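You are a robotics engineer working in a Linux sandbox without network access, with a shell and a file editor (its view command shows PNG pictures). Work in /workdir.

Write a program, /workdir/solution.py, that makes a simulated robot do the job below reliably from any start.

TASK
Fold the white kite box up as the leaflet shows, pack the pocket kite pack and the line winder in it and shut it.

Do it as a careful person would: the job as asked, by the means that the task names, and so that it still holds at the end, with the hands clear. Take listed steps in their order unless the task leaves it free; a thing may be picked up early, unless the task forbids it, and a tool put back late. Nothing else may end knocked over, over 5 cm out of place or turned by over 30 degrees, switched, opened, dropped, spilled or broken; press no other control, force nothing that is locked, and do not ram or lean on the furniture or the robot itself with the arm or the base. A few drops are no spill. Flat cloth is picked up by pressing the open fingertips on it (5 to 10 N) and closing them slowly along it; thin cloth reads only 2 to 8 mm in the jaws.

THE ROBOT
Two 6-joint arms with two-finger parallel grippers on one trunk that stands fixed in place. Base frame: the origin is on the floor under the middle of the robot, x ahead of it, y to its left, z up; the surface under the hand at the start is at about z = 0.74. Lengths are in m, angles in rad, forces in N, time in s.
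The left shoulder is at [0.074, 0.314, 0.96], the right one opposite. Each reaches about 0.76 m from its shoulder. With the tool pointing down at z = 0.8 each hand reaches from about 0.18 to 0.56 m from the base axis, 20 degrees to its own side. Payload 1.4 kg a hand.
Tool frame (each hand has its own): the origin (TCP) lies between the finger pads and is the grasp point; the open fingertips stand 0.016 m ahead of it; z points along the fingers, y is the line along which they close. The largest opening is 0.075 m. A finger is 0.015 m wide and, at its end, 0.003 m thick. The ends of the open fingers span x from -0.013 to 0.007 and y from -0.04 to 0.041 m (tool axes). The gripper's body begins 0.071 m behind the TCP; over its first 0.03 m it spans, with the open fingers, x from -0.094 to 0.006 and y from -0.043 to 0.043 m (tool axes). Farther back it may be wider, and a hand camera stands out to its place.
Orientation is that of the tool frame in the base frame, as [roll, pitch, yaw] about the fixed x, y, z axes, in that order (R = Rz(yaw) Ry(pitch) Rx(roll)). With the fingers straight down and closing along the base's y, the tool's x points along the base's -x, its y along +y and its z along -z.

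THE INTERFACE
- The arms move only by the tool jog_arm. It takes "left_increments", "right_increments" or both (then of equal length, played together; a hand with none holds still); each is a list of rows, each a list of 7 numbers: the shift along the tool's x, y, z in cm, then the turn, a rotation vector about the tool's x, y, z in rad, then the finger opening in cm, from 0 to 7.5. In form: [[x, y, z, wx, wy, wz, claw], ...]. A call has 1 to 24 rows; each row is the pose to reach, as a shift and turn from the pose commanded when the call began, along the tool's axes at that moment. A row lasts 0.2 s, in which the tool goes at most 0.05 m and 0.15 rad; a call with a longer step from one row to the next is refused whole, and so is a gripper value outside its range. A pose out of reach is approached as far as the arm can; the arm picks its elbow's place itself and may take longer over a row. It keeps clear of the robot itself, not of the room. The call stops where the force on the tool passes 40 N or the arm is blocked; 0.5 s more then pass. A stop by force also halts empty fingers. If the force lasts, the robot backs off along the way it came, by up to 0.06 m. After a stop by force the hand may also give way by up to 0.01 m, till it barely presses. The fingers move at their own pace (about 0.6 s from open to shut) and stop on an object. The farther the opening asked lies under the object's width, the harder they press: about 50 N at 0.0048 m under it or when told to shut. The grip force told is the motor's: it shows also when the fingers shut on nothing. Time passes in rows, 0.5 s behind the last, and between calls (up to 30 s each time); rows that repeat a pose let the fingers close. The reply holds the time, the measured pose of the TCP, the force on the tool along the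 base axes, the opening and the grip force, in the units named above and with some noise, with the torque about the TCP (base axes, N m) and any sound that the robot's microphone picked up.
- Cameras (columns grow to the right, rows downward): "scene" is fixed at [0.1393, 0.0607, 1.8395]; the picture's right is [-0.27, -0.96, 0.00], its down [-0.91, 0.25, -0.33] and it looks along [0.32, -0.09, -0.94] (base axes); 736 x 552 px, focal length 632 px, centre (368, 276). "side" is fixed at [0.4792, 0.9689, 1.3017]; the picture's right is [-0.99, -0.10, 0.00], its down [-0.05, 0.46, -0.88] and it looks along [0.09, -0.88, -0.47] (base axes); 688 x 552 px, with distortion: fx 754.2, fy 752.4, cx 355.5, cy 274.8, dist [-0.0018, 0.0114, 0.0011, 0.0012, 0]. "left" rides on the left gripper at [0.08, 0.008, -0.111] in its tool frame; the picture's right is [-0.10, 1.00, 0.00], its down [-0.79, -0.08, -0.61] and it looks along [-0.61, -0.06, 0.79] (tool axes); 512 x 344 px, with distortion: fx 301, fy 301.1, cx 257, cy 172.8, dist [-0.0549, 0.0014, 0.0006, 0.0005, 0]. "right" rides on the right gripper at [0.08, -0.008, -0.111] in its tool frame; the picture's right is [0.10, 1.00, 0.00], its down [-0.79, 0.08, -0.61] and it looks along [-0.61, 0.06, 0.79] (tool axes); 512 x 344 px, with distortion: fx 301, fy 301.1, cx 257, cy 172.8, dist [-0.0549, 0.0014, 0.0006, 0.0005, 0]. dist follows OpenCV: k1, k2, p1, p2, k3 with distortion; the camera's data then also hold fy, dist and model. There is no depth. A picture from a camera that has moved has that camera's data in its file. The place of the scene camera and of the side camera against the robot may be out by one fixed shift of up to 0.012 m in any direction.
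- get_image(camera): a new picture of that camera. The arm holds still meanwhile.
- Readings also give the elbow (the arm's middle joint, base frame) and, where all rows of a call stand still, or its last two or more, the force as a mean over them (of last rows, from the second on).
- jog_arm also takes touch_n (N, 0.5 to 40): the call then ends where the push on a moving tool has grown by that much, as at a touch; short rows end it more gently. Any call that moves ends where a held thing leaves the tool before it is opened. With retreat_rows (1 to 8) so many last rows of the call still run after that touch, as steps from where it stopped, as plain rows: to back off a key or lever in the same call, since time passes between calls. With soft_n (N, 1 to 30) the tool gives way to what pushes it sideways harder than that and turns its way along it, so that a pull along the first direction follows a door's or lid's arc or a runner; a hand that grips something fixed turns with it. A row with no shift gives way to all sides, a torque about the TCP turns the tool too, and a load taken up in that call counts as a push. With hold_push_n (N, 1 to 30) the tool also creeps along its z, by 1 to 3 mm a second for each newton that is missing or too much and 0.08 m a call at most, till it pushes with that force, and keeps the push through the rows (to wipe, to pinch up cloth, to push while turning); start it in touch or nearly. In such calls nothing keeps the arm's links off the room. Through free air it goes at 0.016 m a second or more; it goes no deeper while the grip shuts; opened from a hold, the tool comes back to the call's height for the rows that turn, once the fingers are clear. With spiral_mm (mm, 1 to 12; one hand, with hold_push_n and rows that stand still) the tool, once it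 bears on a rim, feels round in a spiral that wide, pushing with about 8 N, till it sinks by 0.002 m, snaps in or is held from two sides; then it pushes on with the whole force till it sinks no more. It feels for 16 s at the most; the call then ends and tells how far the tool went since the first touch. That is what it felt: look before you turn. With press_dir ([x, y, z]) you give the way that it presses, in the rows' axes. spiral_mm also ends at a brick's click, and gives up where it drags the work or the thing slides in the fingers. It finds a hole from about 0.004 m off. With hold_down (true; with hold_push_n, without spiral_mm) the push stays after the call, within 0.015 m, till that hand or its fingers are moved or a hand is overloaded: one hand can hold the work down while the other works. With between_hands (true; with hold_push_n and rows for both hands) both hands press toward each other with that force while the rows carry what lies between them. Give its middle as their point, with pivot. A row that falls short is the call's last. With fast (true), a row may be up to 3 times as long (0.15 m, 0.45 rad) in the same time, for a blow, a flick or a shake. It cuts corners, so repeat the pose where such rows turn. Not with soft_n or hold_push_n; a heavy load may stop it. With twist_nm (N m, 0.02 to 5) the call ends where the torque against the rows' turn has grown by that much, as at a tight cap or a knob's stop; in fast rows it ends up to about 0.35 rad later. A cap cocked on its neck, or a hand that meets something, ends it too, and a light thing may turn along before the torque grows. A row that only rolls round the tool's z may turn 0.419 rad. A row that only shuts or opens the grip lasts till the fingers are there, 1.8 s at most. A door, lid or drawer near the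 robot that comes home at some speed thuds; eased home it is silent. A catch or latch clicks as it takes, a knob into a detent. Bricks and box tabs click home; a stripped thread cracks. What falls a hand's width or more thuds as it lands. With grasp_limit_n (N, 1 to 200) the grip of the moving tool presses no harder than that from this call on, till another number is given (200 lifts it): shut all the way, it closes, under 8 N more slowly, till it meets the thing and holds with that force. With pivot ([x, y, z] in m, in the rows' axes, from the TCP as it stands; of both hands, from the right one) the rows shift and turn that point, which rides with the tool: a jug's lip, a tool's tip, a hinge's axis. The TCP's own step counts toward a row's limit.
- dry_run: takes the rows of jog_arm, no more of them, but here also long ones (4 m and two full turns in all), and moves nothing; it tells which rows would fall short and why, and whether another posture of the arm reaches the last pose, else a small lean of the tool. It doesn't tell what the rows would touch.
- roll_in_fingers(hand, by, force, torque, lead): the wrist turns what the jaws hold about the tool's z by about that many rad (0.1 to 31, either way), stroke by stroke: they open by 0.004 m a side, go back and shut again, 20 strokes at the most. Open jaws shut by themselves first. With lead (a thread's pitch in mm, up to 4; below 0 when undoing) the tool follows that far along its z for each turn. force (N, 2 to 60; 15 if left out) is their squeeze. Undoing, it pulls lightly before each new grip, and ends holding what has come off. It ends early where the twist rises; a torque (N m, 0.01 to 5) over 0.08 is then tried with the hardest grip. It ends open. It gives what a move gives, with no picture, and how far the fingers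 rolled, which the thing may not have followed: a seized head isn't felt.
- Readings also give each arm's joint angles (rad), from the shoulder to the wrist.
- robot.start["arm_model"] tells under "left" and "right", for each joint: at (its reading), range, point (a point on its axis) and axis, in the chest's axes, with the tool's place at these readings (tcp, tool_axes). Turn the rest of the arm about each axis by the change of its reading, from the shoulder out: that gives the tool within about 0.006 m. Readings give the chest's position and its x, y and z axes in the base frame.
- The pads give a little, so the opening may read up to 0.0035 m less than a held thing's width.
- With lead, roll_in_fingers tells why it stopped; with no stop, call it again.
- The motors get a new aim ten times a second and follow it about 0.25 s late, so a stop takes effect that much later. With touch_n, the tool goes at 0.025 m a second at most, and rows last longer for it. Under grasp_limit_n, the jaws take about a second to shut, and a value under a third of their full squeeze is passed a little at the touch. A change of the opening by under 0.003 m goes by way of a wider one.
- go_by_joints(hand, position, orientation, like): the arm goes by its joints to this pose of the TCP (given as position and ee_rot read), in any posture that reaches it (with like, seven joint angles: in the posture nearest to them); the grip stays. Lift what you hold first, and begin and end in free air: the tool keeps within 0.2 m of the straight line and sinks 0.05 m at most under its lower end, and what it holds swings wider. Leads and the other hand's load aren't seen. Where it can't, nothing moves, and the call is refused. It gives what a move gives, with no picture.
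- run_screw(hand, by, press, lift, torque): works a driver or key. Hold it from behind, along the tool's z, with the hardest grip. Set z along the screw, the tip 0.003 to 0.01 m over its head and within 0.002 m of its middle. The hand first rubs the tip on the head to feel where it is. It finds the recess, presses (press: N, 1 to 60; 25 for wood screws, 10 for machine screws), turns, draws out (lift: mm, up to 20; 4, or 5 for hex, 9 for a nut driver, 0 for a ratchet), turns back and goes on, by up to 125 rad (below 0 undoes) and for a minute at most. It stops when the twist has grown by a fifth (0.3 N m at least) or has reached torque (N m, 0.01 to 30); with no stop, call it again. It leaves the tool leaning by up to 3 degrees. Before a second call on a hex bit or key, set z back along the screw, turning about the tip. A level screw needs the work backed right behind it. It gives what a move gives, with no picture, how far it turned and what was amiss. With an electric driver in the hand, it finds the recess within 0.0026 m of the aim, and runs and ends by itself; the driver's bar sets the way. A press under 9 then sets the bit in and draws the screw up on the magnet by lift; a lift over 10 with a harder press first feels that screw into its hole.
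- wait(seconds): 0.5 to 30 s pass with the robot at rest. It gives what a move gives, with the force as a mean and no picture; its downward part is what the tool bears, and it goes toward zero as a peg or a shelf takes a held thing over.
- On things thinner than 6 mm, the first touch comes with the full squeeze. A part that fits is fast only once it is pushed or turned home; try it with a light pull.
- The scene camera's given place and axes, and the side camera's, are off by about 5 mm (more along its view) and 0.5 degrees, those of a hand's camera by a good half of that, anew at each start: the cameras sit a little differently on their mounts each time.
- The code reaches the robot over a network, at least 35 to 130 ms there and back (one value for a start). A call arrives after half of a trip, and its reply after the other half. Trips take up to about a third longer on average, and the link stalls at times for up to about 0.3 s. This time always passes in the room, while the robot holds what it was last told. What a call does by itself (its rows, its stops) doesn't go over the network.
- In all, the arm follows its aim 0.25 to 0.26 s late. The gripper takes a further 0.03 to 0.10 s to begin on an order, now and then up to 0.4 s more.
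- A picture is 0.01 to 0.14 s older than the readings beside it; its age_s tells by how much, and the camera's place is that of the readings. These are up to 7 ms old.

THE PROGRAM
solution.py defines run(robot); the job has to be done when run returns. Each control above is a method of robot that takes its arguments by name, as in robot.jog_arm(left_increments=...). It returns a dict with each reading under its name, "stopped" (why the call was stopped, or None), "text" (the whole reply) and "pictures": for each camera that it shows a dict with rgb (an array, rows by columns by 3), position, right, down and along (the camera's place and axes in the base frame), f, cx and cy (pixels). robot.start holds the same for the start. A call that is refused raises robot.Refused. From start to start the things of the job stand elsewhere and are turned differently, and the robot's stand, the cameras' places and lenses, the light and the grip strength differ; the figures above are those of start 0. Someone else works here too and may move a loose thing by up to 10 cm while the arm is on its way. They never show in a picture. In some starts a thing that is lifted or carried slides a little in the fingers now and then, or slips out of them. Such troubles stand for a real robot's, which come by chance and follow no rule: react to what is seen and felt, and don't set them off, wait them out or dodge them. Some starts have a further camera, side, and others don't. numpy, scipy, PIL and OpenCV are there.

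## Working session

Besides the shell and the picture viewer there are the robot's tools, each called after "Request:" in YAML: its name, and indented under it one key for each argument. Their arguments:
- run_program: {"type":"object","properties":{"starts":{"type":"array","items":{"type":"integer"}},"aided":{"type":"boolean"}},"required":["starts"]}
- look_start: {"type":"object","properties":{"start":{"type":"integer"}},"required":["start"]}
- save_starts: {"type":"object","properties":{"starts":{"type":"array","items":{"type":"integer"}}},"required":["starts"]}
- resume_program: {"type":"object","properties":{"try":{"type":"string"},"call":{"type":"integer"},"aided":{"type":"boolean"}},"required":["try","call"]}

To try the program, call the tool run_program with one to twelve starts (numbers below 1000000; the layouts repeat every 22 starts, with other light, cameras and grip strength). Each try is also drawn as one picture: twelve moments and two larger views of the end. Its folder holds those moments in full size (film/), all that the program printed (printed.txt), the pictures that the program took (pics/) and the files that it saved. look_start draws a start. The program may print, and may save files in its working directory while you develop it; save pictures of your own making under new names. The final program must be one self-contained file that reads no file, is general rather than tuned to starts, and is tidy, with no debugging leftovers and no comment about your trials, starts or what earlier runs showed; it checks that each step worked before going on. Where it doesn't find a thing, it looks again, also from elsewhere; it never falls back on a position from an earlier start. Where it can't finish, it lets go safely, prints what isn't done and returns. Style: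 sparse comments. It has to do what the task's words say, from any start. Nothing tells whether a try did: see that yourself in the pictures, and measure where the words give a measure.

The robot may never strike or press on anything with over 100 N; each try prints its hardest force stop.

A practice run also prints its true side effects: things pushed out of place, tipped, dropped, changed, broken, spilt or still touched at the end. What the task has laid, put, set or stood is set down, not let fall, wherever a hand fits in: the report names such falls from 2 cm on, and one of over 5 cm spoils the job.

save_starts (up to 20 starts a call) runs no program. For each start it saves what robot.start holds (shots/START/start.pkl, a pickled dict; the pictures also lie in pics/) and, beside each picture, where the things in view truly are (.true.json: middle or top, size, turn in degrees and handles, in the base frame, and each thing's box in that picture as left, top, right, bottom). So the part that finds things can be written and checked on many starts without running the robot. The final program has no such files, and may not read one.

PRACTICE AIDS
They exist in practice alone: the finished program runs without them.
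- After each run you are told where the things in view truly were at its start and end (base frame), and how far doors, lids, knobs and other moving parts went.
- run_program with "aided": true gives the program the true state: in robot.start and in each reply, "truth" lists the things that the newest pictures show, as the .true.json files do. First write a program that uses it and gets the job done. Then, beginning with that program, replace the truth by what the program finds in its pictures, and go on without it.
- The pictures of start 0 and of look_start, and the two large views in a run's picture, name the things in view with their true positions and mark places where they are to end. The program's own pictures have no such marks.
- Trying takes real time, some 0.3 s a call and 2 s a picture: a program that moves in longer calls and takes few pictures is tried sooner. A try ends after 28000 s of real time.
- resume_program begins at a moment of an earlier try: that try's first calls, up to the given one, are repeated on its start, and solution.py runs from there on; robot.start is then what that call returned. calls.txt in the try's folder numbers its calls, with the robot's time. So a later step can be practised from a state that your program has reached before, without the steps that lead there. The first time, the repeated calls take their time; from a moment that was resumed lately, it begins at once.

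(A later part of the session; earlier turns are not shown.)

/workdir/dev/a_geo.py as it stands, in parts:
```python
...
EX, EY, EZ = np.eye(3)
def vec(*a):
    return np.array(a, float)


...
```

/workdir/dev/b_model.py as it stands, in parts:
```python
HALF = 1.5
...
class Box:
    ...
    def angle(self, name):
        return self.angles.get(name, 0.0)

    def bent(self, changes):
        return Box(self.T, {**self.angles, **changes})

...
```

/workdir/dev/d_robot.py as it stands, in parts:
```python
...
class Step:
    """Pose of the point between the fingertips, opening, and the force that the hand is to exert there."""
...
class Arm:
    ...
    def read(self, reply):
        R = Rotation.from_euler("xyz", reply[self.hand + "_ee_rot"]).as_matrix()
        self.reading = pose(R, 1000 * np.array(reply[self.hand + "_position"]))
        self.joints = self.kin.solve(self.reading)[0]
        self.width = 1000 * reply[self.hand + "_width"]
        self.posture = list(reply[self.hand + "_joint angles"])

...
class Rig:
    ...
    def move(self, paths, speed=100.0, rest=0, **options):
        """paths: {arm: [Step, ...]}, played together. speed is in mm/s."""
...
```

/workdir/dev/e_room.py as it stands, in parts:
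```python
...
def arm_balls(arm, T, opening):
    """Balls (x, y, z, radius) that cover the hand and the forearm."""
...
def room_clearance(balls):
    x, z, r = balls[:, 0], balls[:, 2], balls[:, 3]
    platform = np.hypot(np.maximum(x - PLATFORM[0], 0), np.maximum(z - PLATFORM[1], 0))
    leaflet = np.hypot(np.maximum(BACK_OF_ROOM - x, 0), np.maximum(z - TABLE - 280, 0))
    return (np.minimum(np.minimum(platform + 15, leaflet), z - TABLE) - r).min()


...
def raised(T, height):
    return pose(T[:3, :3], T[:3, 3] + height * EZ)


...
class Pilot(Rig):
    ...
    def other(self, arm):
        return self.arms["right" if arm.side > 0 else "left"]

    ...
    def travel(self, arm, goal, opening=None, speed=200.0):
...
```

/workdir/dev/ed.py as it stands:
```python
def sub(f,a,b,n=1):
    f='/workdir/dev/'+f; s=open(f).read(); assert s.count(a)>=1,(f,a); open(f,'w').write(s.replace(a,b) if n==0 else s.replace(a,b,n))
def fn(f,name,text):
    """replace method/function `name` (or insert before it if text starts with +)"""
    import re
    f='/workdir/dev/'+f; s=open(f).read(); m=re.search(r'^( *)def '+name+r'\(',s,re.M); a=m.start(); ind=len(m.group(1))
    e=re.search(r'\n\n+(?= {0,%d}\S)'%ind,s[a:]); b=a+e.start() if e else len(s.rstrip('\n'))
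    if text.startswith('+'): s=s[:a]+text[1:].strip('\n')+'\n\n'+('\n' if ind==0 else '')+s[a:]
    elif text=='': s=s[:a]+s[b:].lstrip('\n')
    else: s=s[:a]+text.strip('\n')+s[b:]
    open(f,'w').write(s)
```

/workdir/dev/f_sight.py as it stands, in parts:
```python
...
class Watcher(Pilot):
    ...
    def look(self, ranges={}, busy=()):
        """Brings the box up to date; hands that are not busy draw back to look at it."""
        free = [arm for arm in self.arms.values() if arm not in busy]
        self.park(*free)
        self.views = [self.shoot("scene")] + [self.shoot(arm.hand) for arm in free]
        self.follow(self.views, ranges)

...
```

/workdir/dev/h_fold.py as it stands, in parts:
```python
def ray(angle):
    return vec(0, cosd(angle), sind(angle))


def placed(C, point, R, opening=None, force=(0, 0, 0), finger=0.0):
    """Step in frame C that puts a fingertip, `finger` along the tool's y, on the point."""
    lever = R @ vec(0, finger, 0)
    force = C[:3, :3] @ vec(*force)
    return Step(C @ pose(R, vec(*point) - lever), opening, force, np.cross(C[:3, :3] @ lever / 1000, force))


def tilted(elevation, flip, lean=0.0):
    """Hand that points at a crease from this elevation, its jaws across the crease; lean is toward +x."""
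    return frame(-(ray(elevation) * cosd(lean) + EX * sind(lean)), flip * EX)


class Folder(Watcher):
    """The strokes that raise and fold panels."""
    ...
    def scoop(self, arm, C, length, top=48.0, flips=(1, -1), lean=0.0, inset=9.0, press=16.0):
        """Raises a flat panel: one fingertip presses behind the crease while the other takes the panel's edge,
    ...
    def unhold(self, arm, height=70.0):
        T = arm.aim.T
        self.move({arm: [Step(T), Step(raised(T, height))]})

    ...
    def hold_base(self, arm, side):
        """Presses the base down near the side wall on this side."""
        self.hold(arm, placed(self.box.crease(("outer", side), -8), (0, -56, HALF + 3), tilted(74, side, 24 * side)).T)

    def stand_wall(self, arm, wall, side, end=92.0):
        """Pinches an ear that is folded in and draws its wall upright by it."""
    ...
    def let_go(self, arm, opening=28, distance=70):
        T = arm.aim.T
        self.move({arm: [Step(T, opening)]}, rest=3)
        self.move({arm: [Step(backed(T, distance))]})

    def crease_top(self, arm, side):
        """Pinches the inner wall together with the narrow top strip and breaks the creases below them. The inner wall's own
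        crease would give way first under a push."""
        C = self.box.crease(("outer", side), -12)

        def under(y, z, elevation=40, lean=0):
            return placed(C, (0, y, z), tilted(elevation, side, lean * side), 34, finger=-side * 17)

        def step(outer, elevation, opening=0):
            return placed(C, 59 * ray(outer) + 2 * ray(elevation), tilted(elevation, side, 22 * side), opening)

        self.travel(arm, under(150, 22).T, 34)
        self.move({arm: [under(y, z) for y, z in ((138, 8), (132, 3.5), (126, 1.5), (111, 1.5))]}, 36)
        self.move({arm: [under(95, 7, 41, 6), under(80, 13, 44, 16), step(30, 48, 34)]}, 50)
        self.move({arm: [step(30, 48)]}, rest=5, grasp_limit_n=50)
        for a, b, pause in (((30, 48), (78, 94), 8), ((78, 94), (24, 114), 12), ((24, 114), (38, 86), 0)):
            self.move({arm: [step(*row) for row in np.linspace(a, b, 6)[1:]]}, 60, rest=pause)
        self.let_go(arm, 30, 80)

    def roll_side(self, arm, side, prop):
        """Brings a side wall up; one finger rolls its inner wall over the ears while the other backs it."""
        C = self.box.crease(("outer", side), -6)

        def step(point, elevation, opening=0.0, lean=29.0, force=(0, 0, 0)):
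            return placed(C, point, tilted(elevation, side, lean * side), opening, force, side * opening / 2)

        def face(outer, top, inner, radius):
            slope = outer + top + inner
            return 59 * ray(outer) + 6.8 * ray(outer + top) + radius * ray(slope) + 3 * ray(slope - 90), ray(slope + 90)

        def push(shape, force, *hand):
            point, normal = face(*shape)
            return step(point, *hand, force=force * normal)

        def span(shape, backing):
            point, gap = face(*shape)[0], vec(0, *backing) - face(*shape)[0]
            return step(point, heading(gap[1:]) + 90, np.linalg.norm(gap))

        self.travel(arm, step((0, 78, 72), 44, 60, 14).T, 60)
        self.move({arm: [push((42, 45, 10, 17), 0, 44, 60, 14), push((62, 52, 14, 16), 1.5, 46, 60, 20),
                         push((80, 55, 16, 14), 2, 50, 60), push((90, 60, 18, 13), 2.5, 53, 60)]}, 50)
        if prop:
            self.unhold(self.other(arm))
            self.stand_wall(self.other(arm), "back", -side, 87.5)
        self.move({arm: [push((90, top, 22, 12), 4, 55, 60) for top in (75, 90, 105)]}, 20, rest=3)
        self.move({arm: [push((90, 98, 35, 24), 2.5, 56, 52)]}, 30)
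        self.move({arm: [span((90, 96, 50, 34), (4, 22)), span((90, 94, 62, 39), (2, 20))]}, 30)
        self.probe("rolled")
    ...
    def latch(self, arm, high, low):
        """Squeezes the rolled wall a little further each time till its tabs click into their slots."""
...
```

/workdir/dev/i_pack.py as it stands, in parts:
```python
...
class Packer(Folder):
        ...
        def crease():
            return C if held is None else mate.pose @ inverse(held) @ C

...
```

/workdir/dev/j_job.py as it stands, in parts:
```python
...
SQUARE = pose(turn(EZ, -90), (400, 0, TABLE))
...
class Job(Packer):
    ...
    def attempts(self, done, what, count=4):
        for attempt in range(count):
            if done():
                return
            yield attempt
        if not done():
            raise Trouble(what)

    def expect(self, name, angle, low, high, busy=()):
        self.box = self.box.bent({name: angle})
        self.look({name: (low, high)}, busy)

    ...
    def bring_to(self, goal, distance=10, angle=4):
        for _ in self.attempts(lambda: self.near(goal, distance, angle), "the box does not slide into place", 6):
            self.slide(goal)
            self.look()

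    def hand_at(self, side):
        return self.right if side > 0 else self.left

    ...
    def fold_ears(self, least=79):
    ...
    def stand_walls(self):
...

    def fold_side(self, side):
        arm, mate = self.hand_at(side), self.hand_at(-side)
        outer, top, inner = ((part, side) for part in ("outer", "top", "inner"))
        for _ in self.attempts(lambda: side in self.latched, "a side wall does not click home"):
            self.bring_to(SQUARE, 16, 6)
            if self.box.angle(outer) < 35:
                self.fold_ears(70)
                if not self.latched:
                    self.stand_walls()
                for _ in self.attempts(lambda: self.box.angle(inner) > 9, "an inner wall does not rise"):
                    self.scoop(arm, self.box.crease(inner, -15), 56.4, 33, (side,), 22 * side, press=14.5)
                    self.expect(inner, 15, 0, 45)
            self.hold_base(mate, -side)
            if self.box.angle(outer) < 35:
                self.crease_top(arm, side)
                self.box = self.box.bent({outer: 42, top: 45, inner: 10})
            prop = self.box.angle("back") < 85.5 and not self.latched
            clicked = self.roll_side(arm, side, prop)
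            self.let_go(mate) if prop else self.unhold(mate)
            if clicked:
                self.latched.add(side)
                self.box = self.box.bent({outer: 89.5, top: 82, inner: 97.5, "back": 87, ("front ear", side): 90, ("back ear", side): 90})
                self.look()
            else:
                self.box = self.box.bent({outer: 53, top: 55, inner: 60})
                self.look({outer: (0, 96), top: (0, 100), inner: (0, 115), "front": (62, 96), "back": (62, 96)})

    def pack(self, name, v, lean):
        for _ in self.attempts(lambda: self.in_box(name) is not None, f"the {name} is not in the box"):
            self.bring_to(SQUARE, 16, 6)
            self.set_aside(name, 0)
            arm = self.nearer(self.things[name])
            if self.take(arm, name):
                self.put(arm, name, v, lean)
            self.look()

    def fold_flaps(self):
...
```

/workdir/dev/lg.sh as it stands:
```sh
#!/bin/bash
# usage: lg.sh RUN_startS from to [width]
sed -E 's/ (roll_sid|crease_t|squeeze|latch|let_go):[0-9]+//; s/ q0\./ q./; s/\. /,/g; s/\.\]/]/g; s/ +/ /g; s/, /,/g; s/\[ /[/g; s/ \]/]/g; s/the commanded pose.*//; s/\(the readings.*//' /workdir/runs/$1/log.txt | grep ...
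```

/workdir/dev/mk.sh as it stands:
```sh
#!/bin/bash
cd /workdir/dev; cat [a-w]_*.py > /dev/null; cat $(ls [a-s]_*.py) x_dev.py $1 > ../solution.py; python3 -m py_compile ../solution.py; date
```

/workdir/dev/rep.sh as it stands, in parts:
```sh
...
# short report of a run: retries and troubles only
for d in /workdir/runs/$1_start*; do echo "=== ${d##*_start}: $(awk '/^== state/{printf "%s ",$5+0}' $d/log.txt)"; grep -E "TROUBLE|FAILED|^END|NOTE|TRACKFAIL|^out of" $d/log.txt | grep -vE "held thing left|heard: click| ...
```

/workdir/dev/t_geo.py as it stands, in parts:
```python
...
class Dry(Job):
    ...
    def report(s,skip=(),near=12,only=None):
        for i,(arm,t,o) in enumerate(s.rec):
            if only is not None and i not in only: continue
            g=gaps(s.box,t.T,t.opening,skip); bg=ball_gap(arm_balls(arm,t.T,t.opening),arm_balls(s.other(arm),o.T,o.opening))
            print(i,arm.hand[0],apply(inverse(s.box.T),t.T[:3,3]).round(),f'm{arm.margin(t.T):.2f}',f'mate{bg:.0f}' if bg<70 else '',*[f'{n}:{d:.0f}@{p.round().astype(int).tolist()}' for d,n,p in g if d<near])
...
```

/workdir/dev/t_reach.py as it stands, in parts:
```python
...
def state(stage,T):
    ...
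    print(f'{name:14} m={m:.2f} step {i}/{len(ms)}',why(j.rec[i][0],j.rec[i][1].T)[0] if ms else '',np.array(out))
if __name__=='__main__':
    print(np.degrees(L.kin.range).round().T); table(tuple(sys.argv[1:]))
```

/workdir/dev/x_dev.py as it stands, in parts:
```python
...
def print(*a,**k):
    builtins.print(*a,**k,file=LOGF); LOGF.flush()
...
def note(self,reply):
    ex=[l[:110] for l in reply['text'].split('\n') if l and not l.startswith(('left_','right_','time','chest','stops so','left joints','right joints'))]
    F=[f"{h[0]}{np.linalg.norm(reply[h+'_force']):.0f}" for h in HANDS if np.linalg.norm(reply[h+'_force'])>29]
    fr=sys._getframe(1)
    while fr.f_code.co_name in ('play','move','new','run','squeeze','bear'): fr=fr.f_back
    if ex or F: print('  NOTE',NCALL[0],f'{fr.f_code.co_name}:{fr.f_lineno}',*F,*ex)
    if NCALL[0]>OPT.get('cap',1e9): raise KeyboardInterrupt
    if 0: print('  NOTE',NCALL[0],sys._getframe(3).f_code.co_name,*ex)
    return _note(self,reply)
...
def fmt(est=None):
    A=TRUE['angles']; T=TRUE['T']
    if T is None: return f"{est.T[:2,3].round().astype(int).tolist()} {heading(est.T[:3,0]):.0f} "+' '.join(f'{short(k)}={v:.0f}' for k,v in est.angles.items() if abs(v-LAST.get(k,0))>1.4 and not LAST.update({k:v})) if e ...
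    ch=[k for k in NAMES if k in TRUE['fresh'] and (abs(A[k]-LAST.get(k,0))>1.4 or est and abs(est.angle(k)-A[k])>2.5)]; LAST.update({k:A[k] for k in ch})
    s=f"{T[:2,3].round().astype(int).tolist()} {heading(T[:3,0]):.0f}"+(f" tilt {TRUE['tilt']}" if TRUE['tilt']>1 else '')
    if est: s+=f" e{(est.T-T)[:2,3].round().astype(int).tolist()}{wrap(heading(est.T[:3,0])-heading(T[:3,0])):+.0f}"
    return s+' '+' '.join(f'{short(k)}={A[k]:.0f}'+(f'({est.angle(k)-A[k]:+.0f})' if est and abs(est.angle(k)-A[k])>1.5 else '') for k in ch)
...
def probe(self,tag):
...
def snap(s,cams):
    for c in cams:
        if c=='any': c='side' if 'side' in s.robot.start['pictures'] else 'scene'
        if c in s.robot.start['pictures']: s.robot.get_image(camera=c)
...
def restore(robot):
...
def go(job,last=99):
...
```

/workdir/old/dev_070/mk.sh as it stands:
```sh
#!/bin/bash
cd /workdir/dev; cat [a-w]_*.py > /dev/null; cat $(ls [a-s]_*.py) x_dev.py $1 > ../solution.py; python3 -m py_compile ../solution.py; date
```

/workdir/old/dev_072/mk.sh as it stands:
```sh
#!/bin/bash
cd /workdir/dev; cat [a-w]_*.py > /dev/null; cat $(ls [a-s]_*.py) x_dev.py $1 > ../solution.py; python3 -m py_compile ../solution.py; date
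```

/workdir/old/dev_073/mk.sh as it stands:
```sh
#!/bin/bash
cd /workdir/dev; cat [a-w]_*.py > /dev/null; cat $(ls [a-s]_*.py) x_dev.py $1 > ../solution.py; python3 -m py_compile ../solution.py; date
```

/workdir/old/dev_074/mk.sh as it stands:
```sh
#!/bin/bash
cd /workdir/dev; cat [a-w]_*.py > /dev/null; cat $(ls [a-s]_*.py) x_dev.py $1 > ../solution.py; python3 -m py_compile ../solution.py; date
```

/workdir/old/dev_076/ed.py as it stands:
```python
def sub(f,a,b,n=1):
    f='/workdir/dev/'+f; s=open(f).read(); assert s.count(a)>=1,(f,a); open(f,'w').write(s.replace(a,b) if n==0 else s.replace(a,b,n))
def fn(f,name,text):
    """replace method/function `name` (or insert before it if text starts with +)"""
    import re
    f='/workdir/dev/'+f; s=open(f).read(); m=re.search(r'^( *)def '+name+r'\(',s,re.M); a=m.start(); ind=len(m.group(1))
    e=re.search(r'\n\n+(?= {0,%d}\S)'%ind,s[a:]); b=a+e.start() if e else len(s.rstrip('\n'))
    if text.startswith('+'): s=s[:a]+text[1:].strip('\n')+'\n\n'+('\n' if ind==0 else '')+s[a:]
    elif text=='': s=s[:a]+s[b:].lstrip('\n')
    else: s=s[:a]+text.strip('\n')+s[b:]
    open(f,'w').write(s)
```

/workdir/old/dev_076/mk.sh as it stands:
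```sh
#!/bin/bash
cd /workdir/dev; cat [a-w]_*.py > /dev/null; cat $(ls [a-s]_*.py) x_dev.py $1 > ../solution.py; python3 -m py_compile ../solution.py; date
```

```bash
cd /workdir && for s in 10 13 14 15 16 17 19 20; do echo "-- $s"; dev/lg.sh 070_start$s 1 400 | awk '/state6/{p=1} /state8/{p=0} p' | grep -E "rolled|^ r tip|^ l tip|clicks [12]|fold_side" | grep -vE "tip \[-?9[01]|tip \[-?8[89]\.. 2" | head -9; done; dev/lg.sh 045_start11 1 60 2>/dev/null | head -30; ls runs/045_start11
```

```text
-- 10
299 fold_side [397,-13] -90 e[1,6]+0 i+=13(-2) F86 B83 q.75
317 rolled [397,-13] -90 be+=90 o+=90 t+=98 i+=54 be-=90
 r tip [82.5 -4.9 27.7] aim [81.6 -6,23.6] F [-1.2 1.4 -3.3] w 27.9
 323 gap bear w 9.3 clicks 2 z 27
332 fold_side [398,-9] -90 e[1,6]-0 t+=80(+2) i+=99(-2) be-=87 F86 B86 q.73
350 fold_side [398,-7] -90 e[1,5]+0 t-=-2 i-=12 F86 B86 q.72
363 rolled [399,-5] -90 fe-=89 be-=89 o-=89 i-=54
 l tip [-82.8 -0.3 29.1] aim [-81.6 -6,23.6] F [1.2 0.9 -2.7] w 30.7
 r tip [36.6 -10.2 7.7] aim [37.3 -8,6,] F [-0,-0,-15.2] w 0.0
-- 13
271 fold_side [400,-3] -90 e[-3,1]+1 i+=14 F86 B84 q.77
289 rolled [400,-3] -89 back=87 fe+=90 be+=90 o+=90 t+=98 i+=53 be-=90
 r tip [82.9 -2.6 28.9] aim [81.6 -6,23.6] F [-1.9 1.4 -3.7] w 27.7
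 300 gap bear w 10.1 clicks 2 z 13
310 fold_side [400,0] -90 e[-2,0]+0 t+=84(-2) i+=96(+2) be-=86 F87 B87 q.75
327 fold_side [400,6] -90 e[-3,-1]+0 i-=16 F86 B87 q.76
340 rolled [400,6] -90 fe-=89 be-=89 o-=89 t-=98 i-=54
 l tip [-82.8 -0.7 27.4] aim [-81.6 -6,23.6] F [0.7 0.3 -1.1] w 28.0
 r tip [37.6 -9.3 6.4] aim [37.3 -8,6,] F [-1,1.1 -15.7] w 0.0
-- 14
283 fold_side [395,-7] -90 e[3,3]+0 i+=15 F87 B84 q.78
301 rolled [394,-6] -90 back=87 fe+=89 be+=89 o+=89 t+=98 i+=59 be-=90
 r tip [81.9 -3.3 27.2] aim [81.6 -6,23.6] F [-1.3 1.5 -2.9] w 25.3
 318 gap bear w 9.4 clicks 2 z 19
328 fold_side [395,-6] -89 e[3,2]+0 t+=81 i+=98 be-=86 F87 B86 q.75
346 fold_side [396,-1] -89 e[2,2]-0 i-=15 F87 B86 q.74
359 rolled [397,1] -89 fe-=89 be-=89 o-=89 i-=58
 l tip [-83.8 -2.6 27.4] aim [-81.6 -6,23.6] F [0.8 0.8 -2.2] w 29.8
 r tip [35.8 -10.9 8.4] aim [37.3 -8,6,] F [-1.5 1.9 -17.4] w 0.0
-- 15
277 fold_side [398,-5] -90 e[1,2]-0 i+=14 F87 B85 q.78
295 rolled [398,-3] -89 front=87 back=87 fe+=89 be+=89 o+=89 t+=98 i+=55 be-=89
 l tip [-93,22.3 26.2] aim [-90,25.9 33.9] F [-0.9 -1.8 3.7] w 2.3
 r tip [80.7 -2.2 28.2] aim [81.6 -6,23.6] F [-0.8 1.3 -2.6] w 27.4
 309 gap bear w 9.5 clicks 2 z 11
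319 fold_side [396,-7] -89 e[0,2]-0 t+=80(+2) i+=99 be-=87 F87 B87 q.75
337 fold_side [396,-4] -89 e[1,1]-1 i-=16 F87 B87 q.75
350 rolled [397,-3] -89 fe-=89 be-=89 o-=89 t-=98 i-=52
 l tip [-83.9 -2.3 28,] aim [-81.6 -6,23.6] F [1.1 1,-2.8] w 26.0
-- 16
299 fold_side [391,0] -90 e[7,-1]+0 i+=16 F86 B85 q.76
317 rolled [392,-3] -89 front=86 back=87 be+=89 o+=89 t+=98 i+=55 be-=89
 r tip [84.5 -2.9 27.8] aim [81.6 -6,23.6] F [-1.3 0.9 -2.9] w 27.5
 323 gap bear w 9.3 clicks 2 z 25
332 fold_side [392,1] -90 e[7,-1]+0 t+=80(+2) i+=99(-2) be-=86 F86 B87 q.70
350 fold_side [392,7] -90 e[6,-1]-0 i-=13 F86 B87 q.70
363 rolled [393,9] -90 fe-=90 be-=90 o-=90 t-=98 i-=53
 l tip [-83.4 -2.4 28.5] aim [-81.6 -6,23.6] F [1.6 1.5 -3.8] w 27.8
 r tip [37.1 -9.1 9.6] aim [37.3 -8,6,] F [-1.8 2.1 -18,] w 0.0
-- 17
295 fold_side [401,-2] -90 e[-1,1]+0 i+=15(-3) F87 B84 q.74
313 rolled [400,-1] -89 back=86 fe+=89 be+=89 o+=89 t+=98 i+=56 be-=89
 r tip [83,-3.2 27.4] aim [81.6 -6,23.6] F [-1.1 0.9 -2.5] w 27.5
 323 gap bear w 10.6 clicks 2 z 12
333 fold_side [401,1] -89 e[-1,0]-0 t+=82 i+=97 be-=86 F87 B86 q.74
351 fold_side [400,8] -89 e[-1,-1]-1 i-=14 F87 B86 q.73
364 rolled [401,9] -89 fe-=89 be-=89 o-=89 t-=98 i-=54
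 l tip [-83,-2.2 28.4] aim [-81.6 -6,23.6] F [0.8 1.3 -2.8] w 27.8
 r tip [38.1 -12.4 7.4] aim [37.3 -8,6,] F [-1.7 2,-17.5] w 0.0
-- 19
284 fold_side [410,-1] -91 e[-7,0]+0 t+=-2 i+=13(-2) F87 B77 q.76
302 rolled [409,0] -91 back=87 fe+=89 be+=89 o+=89 t+=98 i+=55 be-=90
 r tip [81.7 -3.5 28.3] aim [81.6 -6,23.6] F [-1.4 1.5 -3.3] w 27.6
 319 gap 9.1 w 9.3 clicks 2 z 23
328 fold_side [414,-2] -88 e[-7,-1]+0 t+=81 i+=98 be-=86 F86 B87 q.72
345 fold_side [413,1] -88 e[-7,-2]-0 i-=16 F86 B87 q.71
358 rolled [414,1] -88 fe-=89 be-=89 o-=89 t-=98 i-=56
 l tip [-81.8 -2.3 27.5] aim [-81.6 -6,23.6] F [0.6 0.6 -1.4] w 28.3
 r tip [36.1 -8.9 8.1] aim [37.3 -8,6,] F [-0.8 1.1 -16,] w 0.0
-- 20
256 fold_side [399,-3] -91 e[-1,3]+1 i+=13(+3) F85 B86 q.75
269 rolled [399,-3] -91 fe+=89 be+=89 o+=89 t+=98 i+=54
 l tip [-36.2 -11.9 5.2] aim [-37.3 -8,6,] F [1.2 1.5 -15.6] w 0.0
 r tip [83,-2.1 28.9] aim [81.6 -6,23.6] F [-1.4 1.5 -3.5] w 27.6
 287 gap bear w 9.4 clicks 2 z 22
296 fold_side [402,-2] -91 e[-1,2]+1 t+=80(+2) i+=99(-2) F86 B86 q.63
316 fold_side [409,-38] -90 e[-1,1]+1 F87 B85 q.56
336 fold_side [408,-42] -89 e[-2,2]+1 F87 B85 q.64
353 fold_side [407,-38] -89 e[-2,1]+0 i-=16 F87 B85 q.65
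291 [402,5] -89 front=86 back=88 fe+=90 be+=89 o+=89 t+=94 i+=68 fe-=88 be-=89
293 [403,5] -88 t+=92 i+=70
 293 r w 23.2 tips [-2,-19,21] [-2,4,21] err [-2,-4,6] F [-1,1,-2]
295 [403,5] -88 t+=86 i+=77
 295 r w 21.8 tips [-2,-18,21] [-2,4,21] err [-2,-4,6] F [-1,1,-2]
297 [404,6] -88 t+=69 i+=110
 297 r w 10.2 tips [-4,-8,21] [-4,2,21] err [-4,1,6] F [-1,0,-2]
299 [404,6] -88 t+=73 i+=107
 299 r w 8.9 tips [-5,-7,21] [-5,2,21] err [-5,1,6] F [-1,1,-1]
301 [405,6] -88 
 301 r w 8.6 tips [-5,-6,20] [-5,3,21] err [-5,2,6] F [0,1,-1]
 NOTE 302 ['heard: click,click']
303 [404,4] -88 t+=81 i+=99
 303 r w 10.8 tips [-1,-5,7] [-2,5,8] err [-2,3,-7] F [1,1,2]
305 [404,4] -88 
 305 r w 13.7 tips [-2,-6,7] [-2,8,8] err [-2,4,-7] F [1,2,2]
308 [404,5] -88 i+=97
 308 r w 12.8 tips [3,-8,11] [3,5,11] err [3,2,-4] F [1,0,2]
310 [404,6] -88 t+=82
 310 r w 25.0 tips [3,-15,12] [3,10,12] err [3,1,-3] F [1,0,1]
calls.txt
film
film.png
log.txt
pics
printed.txt
solution.py
```

```bash
cd /workdir && python3 - <<'E'
exec(open('/workdir/dev/ed.py').read())
fn('h_fold.py','roll_side','''
    def roll_side(self, arm, side, prop):
        """The lower finger pushes a side wall upright and backs it while the upper one rolls the inner wall over the ears."""
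        C = self.box.crease(("outer", side), -6)

        def step(height, elevation, press=0.0, push=0.0, gap=0.0, opening=34.0):
            point = vec(0, HALF + gap, height) + 3.6 * ray(elevation) + opening * ray(elevation + 90)
            force = press * ray(elevation + 250) - push * EY
            return placed(C, point, tilted(elevation, side, 29 * side), opening, force, side * opening / 2)

        self.travel(arm, step(40, 25, gap=98).T, 34)
        self.move({arm: [step(z, 25, 0, push, gap) for z, push, gap in ((33, 0, 66), (36, 1, 35), (44, 2, 12), (46, 2.5, 0))]}, 50)
        self.move({arm: [step(38, 27, 2, 2), step(32, 30, 4, 1)]}, 25)
        if prop:
            self.unhold(self.other(arm))
            self.stand_wall(self.other(arm), "back", -side, 87.5)
        self.move({arm: [step(27, 34, 4.5, 1), step(23, 39, 4.5, 1)]}, 20, rest=3)
        self.move({arm: [step(23, 49, 3.5, 1), step(23, 59, 2.5, 1), step(19, 73, gap=1.5), step(16.5, 81.5, opening=28)]}, 30)
        self.probe("rolled")
        return self.latch(arm, *(placed(C, (0, -3.4, z), tilted(90, side, 29 * side)).T for z in (22, 11)))
''')
sub('j_job.py','{outer: 42, top: 45, inner: 10}','{outer: 32, top: 45, inner: 14}')
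sub('h_fold.py','((78, 94), (24, 114), 12)','((78, 94), (22, 116), 12)')
sub('h_fold.py','((24, 114), (38, 86), 0)','((22, 116), (36, 90), 0)')
E
python3 dev/t_reach.py roll crease; python3 - <<'E'
exec(open('/workdir/dev/t_reach.py').read().split("if __name__")[0])
b=state(4,SQUARE); b.angles.update(back=80,lid=9)
j=Dry(b); j.hold_base(j.left,-1); n=len(j.rec); j.roll_side(j.right,1,False)
j.report(skip=[(p,1) for p in('outer','top','inner')],near=14,only=range(n,n+15))
print([round(room_clearance(arm_balls(a,t.T,34)[12:])) for a,t,o in j.rec[n:n+14]])
E
```

```text
[[-148.  -88.    2.  -88.    2. -118.]
 [ 173.  118.  175.   88.  178.  118.]]
crease 1       m=0.66 step 7/26 [  6.  28. 138. -18.  55.  25.] [0.59 0.66 0.66 0.66 0.54 0.57]
crease -1      m=0.66 step 7/26 [  6.  28. 138. -18.  55.  25.] [0.59 0.66 0.66 0.66 0.57 0.54]
roll 1         m=0.43 step 4/89 [  9.  38. 146. -63.  45.  54.] [0.37 0.48 0.45 0.4  0.28 0.43]
roll -1        m=0.43 step 4/89 [  9.  38. 146. -63.  45.  54.] [0.37 0.48 0.4  0.45 0.43 0.28]
4 r [189.  -6.  58.] m0.48 
5 r [157.  -6.  51.] m0.53 
6 r [126.  -6.  54.] m0.48 
7 r [103.  -6.  62.] m0.44  fe+:13@[8, -17, 0]
8 r [91. -6. 64.] m0.43  fe+:1@[8, -17, 0] be+:14@[-7, -17, 0]
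9 r [90. -6. 56.] m0.46  fe+:1@[8, -17, 0] be+:13@[-7, -17, 0]
10 r [89. -6. 50.] m0.52  fe+:1@[8, -17, 0] be+:12@[-7, -17, 0]
11 r [88. -6. 45.] m0.54  fe+:1@[8, -17, 0] be+:11@[-7, -17, 0]
12 r [87. -6. 40.] m0.55  fe+:2@[8, -17, 0] be+:11@[-7, -17, 0]
13 r [84. -6. 38.] m0.60  fe+:2@[8, -17, 0] be+:10@[-7, -17, 0]
14 r [82. -6. 36.] m0.67  fe+:2@[8, -17, 0] be+:10@[-7, -17, 0]
15 r [81. -6. 29.] m0.79  fe+:3@[8, -17, 0] be+:9@[-7, -17, 0]
16 r [81. -6. 24.] m0.88 mate68 fe+:2@[8, -14, 0] be+:7@[-7, -14, 0]
17 r [90. -6. 24.] m0.96 mate59 fe+:12@[3, -16, 0]
18 r [90. -6. 24.] m0.96 mate59 fe+:2@[3, -6, 0] be+:8@[-7, -6, 0]
[54, 47, 50, 58, 60, 56, 54, 53, 54, 61, 67, 67, 64, 64]
```

```bash
cd /workdir && cat > dev/e2.py <<'E'
def run(robot):
    OPT.update(cap=540, probe=(), film=('crease_top','roll_side','latch','squeeze'), cams=('any',), tries=1)
    go(restore(robot),7)
E
dev/mk.sh e2.py
```

```text
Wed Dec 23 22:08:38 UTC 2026
```

Request:
resume_program:
  try: "076_start40"
  call: 303
  aided: true

```text
start 40: the program ran to its end; ended at 956 s after 175 calls; force stops 1, the hardest at 40 N; side effects: none; picture: runs/079_start40/film.png
truly, at the start (base frame, m): white kite box middle [0.372, 0.039, 0.741], turned -79.0 degrees; pocket kite pack middle [0.34, 0.377, 0.749], turned -138.0 degrees; white kite box inside top [0.376, 0.04, 0.743], turned -79.0 degrees; line winder middle [0.372, -0.349, 0.748], turned 50.0 degrees; white kite box left front ear middle [0.267, 0.136, 0.741], turned to -0.0 degrees (shut 90.0, open 0.0); white kite box left wall top middle [0.343, 0.192, 0.741], turned to 0.0 degrees (shut 90.0, open 0.0); white kite box left outer wall middle [0.349, 0.16, 0.741], turned to -0.0 degrees (shut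 90.0, open 0.0); white kite box left inner wall middle [0.337, 0.224, 0.741], turned to 0.0 degrees (shut 90.0, open 0.0); white kite box right front ear middle [0.31, -0.089, 0.741], turned to -0.0 degrees (shut 90.0, open 0.0); white kite box left back ear middle [0.434, 0.168, 0.741], turned to 0.0 degrees (shut 90.0, open 0.0); white kite box front wall middle [0.288, 0.023, 0.741], turned to 0.0 degrees (shut 90.0, open 0.0); white kite box right outer wall middle [0.394, -0.082, 0.741], turned to -0.0 degrees (shut 90.0, open 0.0); white kite box right wall top middle [0.401, -0.114, 0.741], turned to 0.0 degrees (shut 90.0, open 0.0); white kite box right inner wall middle [0.407, -0.146, 0.741], turned to 0.0 degrees (shut 90.0, open 0.0); white kite box back wall middle [0.456, 0.055, 0.741], turned to -0.0 degrees (shut 90.0, open 0.0); white kite box left lid wing middle [0.521, 0.173, 0.741], turned to 0.0 degrees (shut 90.0, open 0.0)
truly, at the end (base frame, m): white kite box middle [0.412, 0.0, 0.741], turned -90.0 degrees; pocket kite pack middle [0.34, 0.377, 0.749], turned -138.0 degrees; white kite box inside top [0.416, 0.0, 0.743], turned -90.0 degrees; line winder middle [0.372, -0.349, 0.748], turned 50.0 degrees; white kite box right lid wing middle [0.47, -0.104, 0.856], turned to 0.1 degrees (shut 90.0, open 0.0); white kite box left lid wing middle [0.469, 0.104, 0.856], turned to -0.3 degrees (shut 90.0, open 0.0); white kite box right wall top middle [0.412, -0.09, 0.801], turned to 83.4 degrees (shut 90.0, open 0.0); white kite box left wall top middle [0.412, 0.09, 0.801], turned to 80.5 degrees (shut 90.0, open 0.0); white kite box right outer wall middle [0.412, -0.094, 0.771], turned to 89.5 degrees (shut 90.0, open 0.0); white kite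 box right front ear middle [0.379, -0.09, 0.771], turned to 89.5 degrees (shut 90.0, open 0.0); white kite box right inner wall middle [0.412, -0.087, 0.772], turned to 95.9 degrees (shut 90.0, open 0.0); white kite box left outer wall middle [0.412, 0.093, 0.771], turned to 89.6 degrees (shut 90.0, open 0.0); white kite box left front ear middle [0.378, 0.09, 0.771], turned to 89.5 degrees (shut 90.0, open 0.0); white kite box right back ear middle [0.446, -0.09, 0.771], turned to 89.5 degrees (shut 90.0, open 0.0); white kite box tuck flap middle [0.465, 0.0, 0.936], turned to -0.3 degrees (shut 90.0, open 0.0); white kite box left inner wall middle [0.412, 0.086, 0.773], turned to 98.7 degrees (shut 90.0, open 0.0)
truly, parts that move: white kite box left front ear turns from 90 (shut) to 0 (open) degrees: -0 at the start, -0 to 90.6 on the way, 89.5 at the end; white kite box left wall top turns from 90 (shut) to 0 (open) degrees: 0 at the start, -1.7 to 97.8 on the way, 80.5 at the end; white kite box left outer wall turns from 90 (shut) to 0 (open) degrees: -0 at the start, -0.2 to 90.4 on the way, 89.6 at the end; white kite box left inner wall turns from 90 (shut) to 0 (open) degrees: 0 at the start, 0 to 109.4 on the way, 98.7 at the end; white kite box right front ear turns from 90 (shut) to 0 (open) degrees: -0 at the start, -0 to 90 on the way, 89.5 at the end; white kite box left back ear turns from 90 (shut) to 0 (open) degrees: 0 at the start, 0 to 91.6 on the way, 89.5 at the end; white kite box front wall turns from 90 (shut) to 0 (open) degrees: 0 at the start, 0 to 87.6 on the way, 86.1 at the end; white kite box right outer wall turns from 90 (shut) to 0 (open) degrees: -0 at the start, -0.2 to 90.4 on the way, 89.5 at the end
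```

```bash
cd /workdir; dev/lg.sh 079_start40 1 60
```

```text
restored 076_start40 6 0.9
308 go [403,-1] -90 e[-4,1]-0 fe+=87 be+=87(+2) fe-=87(+2) be-=87(+2) F88 B82 q.73
325 fold_side [403,-4] -90 e[-5,1]+0 i+=14(-3) F87 B81 q.74
330 [403,-4] -90 front=86 back=81 lid=9 | r w34.3/34 g0.1 [199,-9,18] e[5.8 2.8 1.8] F[-3,-0,-0]
332 [403,-4] -90 o+=10 t+=7 i+=28 | r w34.3/34 g0.5 [150,-11,30] e[4.4 1.1 -2,] F[-1,-0,-0]
334 [403,-4] -90 o+=21 t+=16 i+=14 | r w2.5/0 g54.6 [152,-10,29] e[6.4 1.6 -3.9] F[-1,-0,-0]
336 [404,-4] -89 o+=71 t+=14 i+=11 | r w2.4/0 g53.6 [112,-10,65] e[6.3 1.7 3.9] F[-2,2,-3]
338 [404,-4] -89 o+=21 t+=85 | r w2.3/0 g53.4 [147,-9,30] e[-0.6 2.8 4.8] F[-0,1,-2]
340 [404,-4] -89 o+=31 t+=53 i+=8 | r w2.3/0 g53.2 [145,-9,39] e[3.5 2.6 1.2] F[0,-1,0]
345 [404,-4] -89 fe+=89 be+=89 o+=88 t+=47 i+=19 | r w34.3/34 g0.2 [92,-7,64] e[0.9 -0.9 -0.4] F[-3,-0,-0]
347 [404,-4] -89 o+=90 t+=63 i+=26 | r w34.5/34 g1.3 [89,-5,53] e[0,1,3.1] F[-1,1,-1]
354 [407,-3] -91 back=88 t+=98 i+=28 be-=91 | r w34.7/34 g2.3 [87,-5,43] e[-0.2 1,2.6] F[-1,0,-1]
356 [408,-1] -92 i+=53 | r w28.1/28 g0.5 [78,-1,30] e[-3.2 4.7 6.6] F[-1,1,-3]
358 [408,-2] -91 i+=50 | r w31.2/31 g0.5 [78,1,30] e[-11.4 6.5 6.9] F[-1,1,-3]
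360 [409,-1] -91 t+=87 i+=76 | r w19.4/12 g36.5 [82,0,30] e[-8.1 6.3 6.5] F[-0,1,-2]
362 [409,-3] -90 t+=91 i+=70 | r w22.6/23 g1.5 [83,-0,30] e[-7,6,6] F[-0,1,-2]
364 [409,-2] -90 t+=82 i+=83 | r w18.0/12 g36.4 [83,0,30] e[-6.7 6.4 6.2] F[-0,1,-2]
 NOTE 366 right hand out of reach,approached as far as the arm can: row 1 (row 1: the arm can't take that pose from thi
366 [410,-2] -90 o+=88 t+=76 i+=86 | r w21.7/22 g0.9 [83,2,31] e[0,0,0] F[0,0,0]
368 [410,-1] -90 o+=90 t+=70 i+=110 | r w9.0/12 g41.0 [86,2,30] e[-4.3 8.4 6.7] F[-1,2,-4]
 NOTE 370 heard: click,click
370 [409,-4] -90 back=86 t+=83 i+=96 be-=90 | r w11.8/12 g0.6 [90,-6,18] e[0,-0.4 -5.1] F[-2,3,-1]
372 [409,-4] -90 | r w11.8/11 g0.5 [90,-7,18] e[0.3 -0.5 -5.3] F[-1,2,-1]
 373 gap w 11.8 clicks 2 z 18
374 [409,-4] -89 | r w29.8/30 g0.0 [94,-11,15] e[4.4 -5.3 -8.6] F[-2,4,-1]
376 [410,-5] -89 | r w29.8/30 g0.1 [98,-15,90] e[8.2 -9.5 -13.7] F[-4,7,0]
385 fold_side [410,-4] -90 e[-4,1]+0 be-=87 F87 B86 q.72
== state7 at call 385: fold the right side wall (cpu 3)
402 fold_side [410,-1] -90 e[-4,0]-0 i-=12(-2) F87 B86 q.71
 NOTE 407 crease_top:1323 stopped in row 9 (left hand): the force on the tool passed its limit at 40 N 
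408 [411,0] -90 lid=7 | l w34.2/34 g0.1 [-207,-10,16] e[-0.3 0.2 0.1] F[0,0,0]
410 [411,0] -90 o-=11 t-=7 i-=27 | l w34.3/34 g0.5 [-151,-9,30] e[-5.5 2.7 -2.8] F[2,-1,2]
412 [411,0] -90 o-=23 t-=12 i-=16 | l w2.5/0 g57.6 [-154,-9,29] e[-7.9 3.1 -3.9] F[2,-0,-0]
414 [412,0] -90 o-=75 t-=9 i-=12 | l w2.3/0 g57.8 [-111,-8,64] e[-5.1 3.7 3.2] F[1,0,-2]
416 [412,0] -90 o-=23 t-=82 | l w2.3/0 g58.1 [-147,-7,31] e[0.5 4.6 5.3] F[0,1,-2]
418 [412,0] -90 o-=34 t-=48 i-=9 | l w2.2/0 g57.6 [-144,-7,41] e[-3.4 4.6 2.3] F[-0,-0,0]
424 [412,0] -90 fe-=90 be-=90 o-=90 t-=45 i-=18 | l w34.3/34 g0.1 [-91,-8,64] e[-0.4 -2.3 -0.2] F[3,1,-0]
426 [412,0] -90 t-=68 i-=21 | l w34.5/34 g1.4 [-92,-5,51] e[-2.1 0.6 1,] F[2,1,-1]
428 [412,0] -90 o-=89 t-=98 i-=31 | l w34.0/34 g2.6 [-89,-6,39] e[-2.5 0.4 -1.1] F[0,0,-1]
430 [412,0] -90 i-=53 | l w28.2/28 g1.6 [-83,-3,29] e[-1.8 3.2 5,] F[2,2,-4]
432 [412,0] -90 i-=51 | l w31.4/31 g0.4 [-82,-2,28] e[7.9 3.9 4.4] F[0,1,-2]
434 [412,0] -90 o-=90 t-=86 i-=77 | l w19.2/12 g36.2 [-86,-2,27] e[3.5 4.1 3.7] F[0,0,-1]
436 [412,0] -90 o-=89 t-=89 i-=70 | l w20.5/22 g2.8 [-87,-1,28] e[2.9 4.8 4.3] F[1,0,-1]
438 [412,0] -90 o-=90 t-=74 i-=97 | l w14.6/12 g31.8 [-88,-1,28] e[1.8 5.1 4.9] F[1,0,-2]
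440 [412,0] -90 t-=80 i-=86 | l w17.6/18 g10.4 [-87,-1,29] e[2.7 5.1 5.3] F[1,1,-2]
442 [412,0] -90 t-=72 i-=99 | l w13.8/12 g26.1 [-89,-1,29] e[1.1 5.4 5.7] F[1,1,-3]
444 [412,0] -90 t-=78 i-=90 | l w17.0/17 g2.4 [-88,-1,29] e[2,5.2 5.6] F[1,1,-3]
446 [412,0] -90 t-=72 i-=100 | l w13.6/11 g27.1 [-89,-1,29] e[1.1 5.1 5.7] F[1,1,-3]
448 [412,0] -90 t-=70 i-=104 | l w12.6/11 g16.7 [-89,-1,29] e[1,5.1 16.3] F[2,4,-10]
450 [412,0] -90 t-=75 i-=96 | l w16.1/16 g2.9 [-89,-1,26] e[1.2 4.8 2.2] F[-0,-0,0]
454 [412,0] -90 t-=69 i-=109 | l w10.3/10 g0.9 [-91,-1,26] e[-0.9 4.6 2.4] F[-0,-0,0]
456 [412,0] -90 | l w10.4/10 g0.4 [-91,-6,15] e[-1.3 -0.5 2.8] F[1,1,-3]
458 [412,0] -90 | l w13.4/14 g0.0 [-92,-9,20] e[-2.1 -2.9 -3.9] F[0,0,1]
460 [412,0] -90 t-=71 | l w9.3/10 g3.0 [-92,-8,20] e[-2.1 -2.3 -3.1] F[-0,-1,2]
 NOTE 462 heard: click,click
462 [412,0] -90 t-=80 i-=100 | l w9.3/10 g3.2 [-92,-7,18] e[-1.7 -0.7 5.3] F[1,2,-5]
 463 gap w 9.3 clicks 2 z 18
464 [412,0] -90 | l w30.4/30 g0.0 [-92,-7,19] e[-1.9 -0.6 6.3] F[1,2,-5]
466 [412,0] -90 | l w30.4/30 g0.0 [-92,-7,91] e[-1.8 -0.9 -1.1] F[-0,-0,0]
475 fold_side [412,0] -90 e[-5,0]-0 F86 B87 q.63
```

```bash
cd /workdir && grep -h "out of reach" runs/07[3-9]_*/log.txt | cut -c1-200 | sed -E 's/NOTE [0-9]+//' | sort | uniq -c | sort -rn | head; grep -n "366\|367" runs/079_start40/calls.txt | head -3; sed -n 1,6p runs/079_start40/printed.txt; grep -h "40 N" runs/076_*/log.txt | awk '{print $3}' | sort | uniq -c
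```

```text
      8    unhold:1171 right hand out of reach, approached as far as the arm can: row 5 (row 5: the arm would meet the other arm; sho
      2    unhold:1171 right hand out of reach, approached as far as the arm can: row 4 (row 4: the arm would meet the other arm; sho
      2    latch:1368 right hand out of reach, approached as far as the arm can: row 1 (row 1: the arm can't take that pose from thi
      1 TROUBLE 202 Trouble('a stroke is out of reach') ['raise_back:1694', 'swing_back_wall:1223', 'pick:1089']
      1 TROUBLE 193 Trouble('a stroke is out of reach') ['raise_back:1694', 'swing_back_wall:1223', 'pick:1089']
      1 FAILED 206 Trouble('a stroke is out of reach') ['carry_out:1825', 'raise_back:1694', 'swing_back_wall:1223', 'pick:1089']
      1    unhold:1159 right hand out of reach, approached as far as the arm can: row 5 (row 5: the arm would meet the other arm; sho
      1    unhold:1159 right hand out of reach, approached as far as the arm can: row 4 (row 4: the arm would meet the other arm; sho
      1    travel:868 left hand out of reach, approached as far as the arm can: row 1 (row 1: the arm would meet the other arm; shor
      1    travel:867 left hand out of reach, approached as far as the arm can: row 17 (row 17: the arm would meet the other arm; sh
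172:172 367.8 s wait
366:366 779.1 s jog_arm
367:367 779.1 s get_image
      1 latch:1368
      2 scoop:1125
      1 scoop:1129
```

```bash
cd /workdir && python3 - <<'E'
exec(open('/workdir/dev/ed.py').read())
sub('h_fold.py','''((138, 8), (132, 3.5), (126, 1.5), (111, 1.5))]}, 36)''','''((138, 9), (132, 4.5), (126, 2.6), (111, 2.6))]}, 32)''')
sub('h_fold.py','''        for a, b, pause in (((30, 48), (78, 94), 8), ((78, 94), (22, 116), 12), ((22, 116), (36, 90), 0)):
            self.move({arm: [step(*row) for row in np.linspace(a, b, 6)[1:]]}, 60, rest=pause)
        self.let_go(arm, 30, 80)
''','''        held = arm.width > 1
        if held:
            for a, b, pause in (((30, 48), (78, 94), 8), ((78, 94), (22, 116), 12), ((22, 116), (36, 90), 0)):
                self.move({arm: [step(*row) for row in np.linspace(a, b, 6)[1:]]}, 60, rest=pause)
        self.let_go(arm, 30, 80)
        return held
''')
sub('h_fold.py','''        """Pinches the inner wall together with the narrow top strip and breaks the creases below them. The inner wall's own
        crease would give way first under a push."""''','''        """Pinches the inner wall together with the narrow top strip and breaks the two creases below them; under a mere
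        push the inner wall's own crease would give way first. Tells whether the card was in the jaws."""''')
fn('j_job.py','fold_side','''
    def fold_side(self, side):
        arm, mate = self.hand_at(side), self.hand_at(-side)
        parts = outer, top, inner = [(part, side) for part in ("outer", "top", "inner")]

        def slope():
            return sum(map(self.box.angle, parts))

        for _ in self.attempts(lambda: side in self.latched, "a side wall does not click home"):
            self.bring_to(SQUARE, 16, 6)
            flat = slope() < 60
            if flat:
                self.fold_ears(70)
                if not self.latched:
                    self.stand_walls()
                for _ in self.attempts(lambda: slope() > 8, "an inner wall does not rise"):
                    self.scoop(arm, self.box.crease(inner, -15), 56.4, 33, (side,), 22 * side, press=14.5)
                    self.expect(inner, 15, 0, 45)
            self.hold_base(mate, -side)
            if flat:
                if not self.crease_top(arm, side):
                    self.unhold(mate)
                    self.look({outer: (0, 50), inner: (0, 60)})
                    continue
                self.box = self.box.bent({outer: 32, top: 45, inner: 14})
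            prop = self.box.angle("back") < 85.5 and not self.latched
            clicked = self.roll_side(arm, side, prop)
            self.let_go(mate) if prop else self.unhold(mate)
            if clicked:
                self.latched.add(side)
                self.box = self.box.bent({outer: 89.5, top: 82, inner: 97.5, "back": 87, ("front ear", side): 90, ("back ear", side): 90})
                self.look()
            else:
                self.box = self.box.bent({outer: 52, top: 50, inner: 62})
                self.look({outer: (0, 96), top: (0, 100), inner: (0, 115), "front": (62, 96), "back": (62, 96)})
''')
sub('x_dev.py',"ex=[l[:110] for l","ex=[l[:330 if 'out of reach' in l else 110] for l")
E
cat > dev/e2.py <<'E'
def run(robot):
    OPT.update(cap=640, probe=(), film=('roll_side',), cams=('any',), tries=1)
    real=Folder.latch; done=set()
    def latch(self,arm,high,low):
        if arm in done: return real(self,arm,high,low)
        done.add(arm)
        for _ in range(4):
            self.move({arm: [Step(raised(high,8), arm.width + 3.2)]}, 40)
            self.move({arm: [Step(raised(high,8), 0)]}, rest=4, grasp_limit_n=45)
        snap(self,('any',)); print('forced',fmt(),arm.width,self.clicks)
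        self.move({arm: [Step(arm.aim.T, 30)]}, rest=3)
        self.move({arm: [Step(raised(arm.aim.T, 80))]})
        return False
    Folder.latch=latch
    go(restore(robot),7)
E
dev/mk.sh e2.py
```

```text
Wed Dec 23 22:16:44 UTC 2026
```

Request:
resume_program:
  try: "076_start40"
  call: 303
  aided: true

```text
start 40: the program ran to its end; ended at 1082 s after 206 calls; force stops 0; side effects: none; picture: runs/080_start40/film.png
truly, at the start (base frame, m): white kite box middle [0.372, 0.039, 0.741], turned -79.0 degrees; pocket kite pack middle [0.34, 0.377, 0.749], turned -138.0 degrees; white kite box inside top [0.376, 0.04, 0.743], turned -79.0 degrees; line winder middle [0.372, -0.349, 0.748], turned 50.0 degrees; white kite box left front ear middle [0.267, 0.136, 0.741], turned to -0.0 degrees (shut 90.0, open 0.0); white kite box left wall top middle [0.343, 0.192, 0.741], turned to 0.0 degrees (shut 90.0, open 0.0); white kite box left outer wall middle [0.349, 0.16, 0.741], turned to -0.0 degrees (shut 90.0, open 0.0); white kite box left inner wall middle [0.337, 0.224, 0.741], turned to 0.0 degrees (shut 90.0, open 0.0); white kite box right front ear middle [0.31, -0.089, 0.741], turned to -0.0 degrees (shut 90.0, open 0.0); white kite box left back ear middle [0.434, 0.168, 0.741], turned to 0.0 degrees (shut 90.0, open 0.0); white kite box front wall middle [0.288, 0.023, 0.741], turned to 0.0 degrees (shut 90.0, open 0.0); white kite box right outer wall middle [0.394, -0.082, 0.741], turned to -0.0 degrees (shut 90.0, open 0.0); white kite box right wall top middle [0.401, -0.114, 0.741], turned to 0.0 degrees (shut 90.0, open 0.0); white kite box right inner wall middle [0.407, -0.146, 0.741], turned to 0.0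 degrees (shut 90.0, open 0.0); white kite box back wall middle [0.456, 0.055, 0.741], turned to -0.0 degrees (shut 90.0, open 0.0); white kite box left lid wing middle [0.521, 0.173, 0.741], turned to 0.0 degrees (shut 90.0, open 0.0)
truly, at the end (base frame, m): white kite box middle [0.42, 0.003, 0.741], turned -92.0 degrees; pocket kite pack middle [0.34, 0.377, 0.749], turned -138.0 degrees; white kite box inside top [0.424, 0.003, 0.743], turned -92.0 degrees; line winder middle [0.372, -0.349, 0.748], turned 50.0 degrees; white kite box right lid wing middle [0.474, -0.102, 0.856], turned to 0.1 degrees (shut 90.0, open 0.0); white kite box left lid wing middle [0.482, 0.105, 0.856], turned to -0.7 degrees (shut 90.0, open 0.0); white kite box left wall top middle [0.424, 0.094, 0.801], turned to 79.8 degrees (shut 90.0, open 0.0); white kite box right wall top middle [0.417, -0.087, 0.801], turned to 80.1 degrees (shut 90.0, open 0.0); white kite box left front ear middle [0.39, 0.095, 0.771], turned to 89.5 degrees (shut 90.0, open 0.0); white kite box left outer wall middle [0.424, 0.097, 0.771], turned to 89.6 degrees (shut 90.0, open 0.0); white kite box right outer wall middle [0.417, -0.09, 0.771], turned to 89.6 degrees (shut 90.0, open 0.0); white kite box right front ear middle [0.384, -0.086, 0.771], turned to 89.5 degrees (shut 90.0, open 0.0); white kite box left inner wall middle [0.424, 0.09, 0.773], turned to 99.4 degrees (shut 90.0, open 0.0); white kite box right inner wall middle [0.417, -0.083, 0.773], turned to 99.1 degrees (shut 90.0, open 0.0); white kite box tuck flap middle [0.473, 0.001, 0.936], turned to -0.5 degrees (shut 90.0, open 0.0); white kite box right back ear middle [0.451, -0.088, 0.771], turned to 89.5 degrees (shut 90.0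, open 0.0)
truly, parts that move: white kite box left front ear turns from 90 (shut) to 0 (open) degrees: -0 at the start, -0 to 90 on the way, 89.5 at the end; white kite box left wall top turns from 90 (shut) to 0 (open) degrees: 0 at the start, -1.4 to 97.7 on the way, 79.8 at the end; white kite box left outer wall turns from 90 (shut) to 0 (open) degrees: -0 at the start, -0.2 to 90.4 on the way, 89.6 at the end; white kite box left inner wall turns from 90 (shut) to 0 (open) degrees: 0 at the start, -0.6 to 109.9 on the way, 99.4 at the end; white kite box right front ear turns from 90 (shut) to 0 (open) degrees: -0 at the start, -0 to 90 on the way, 89.5 at the end; white kite box left back ear turns from 90 (shut) to 0 (open) degrees: 0 at the start, 0 to 92 on the way, 89.5 at the end; white kite box front wall turns from 90 (shut) to 0 (open) degrees: 0 at the start, 0 to 87.6 on the way, 86.2 at the end; white kite box right outer wall turns from 90 (shut) to 0 (open) degrees: -0 at the start, -0.2 to 90.4 on the way, 89.6 at the end
```

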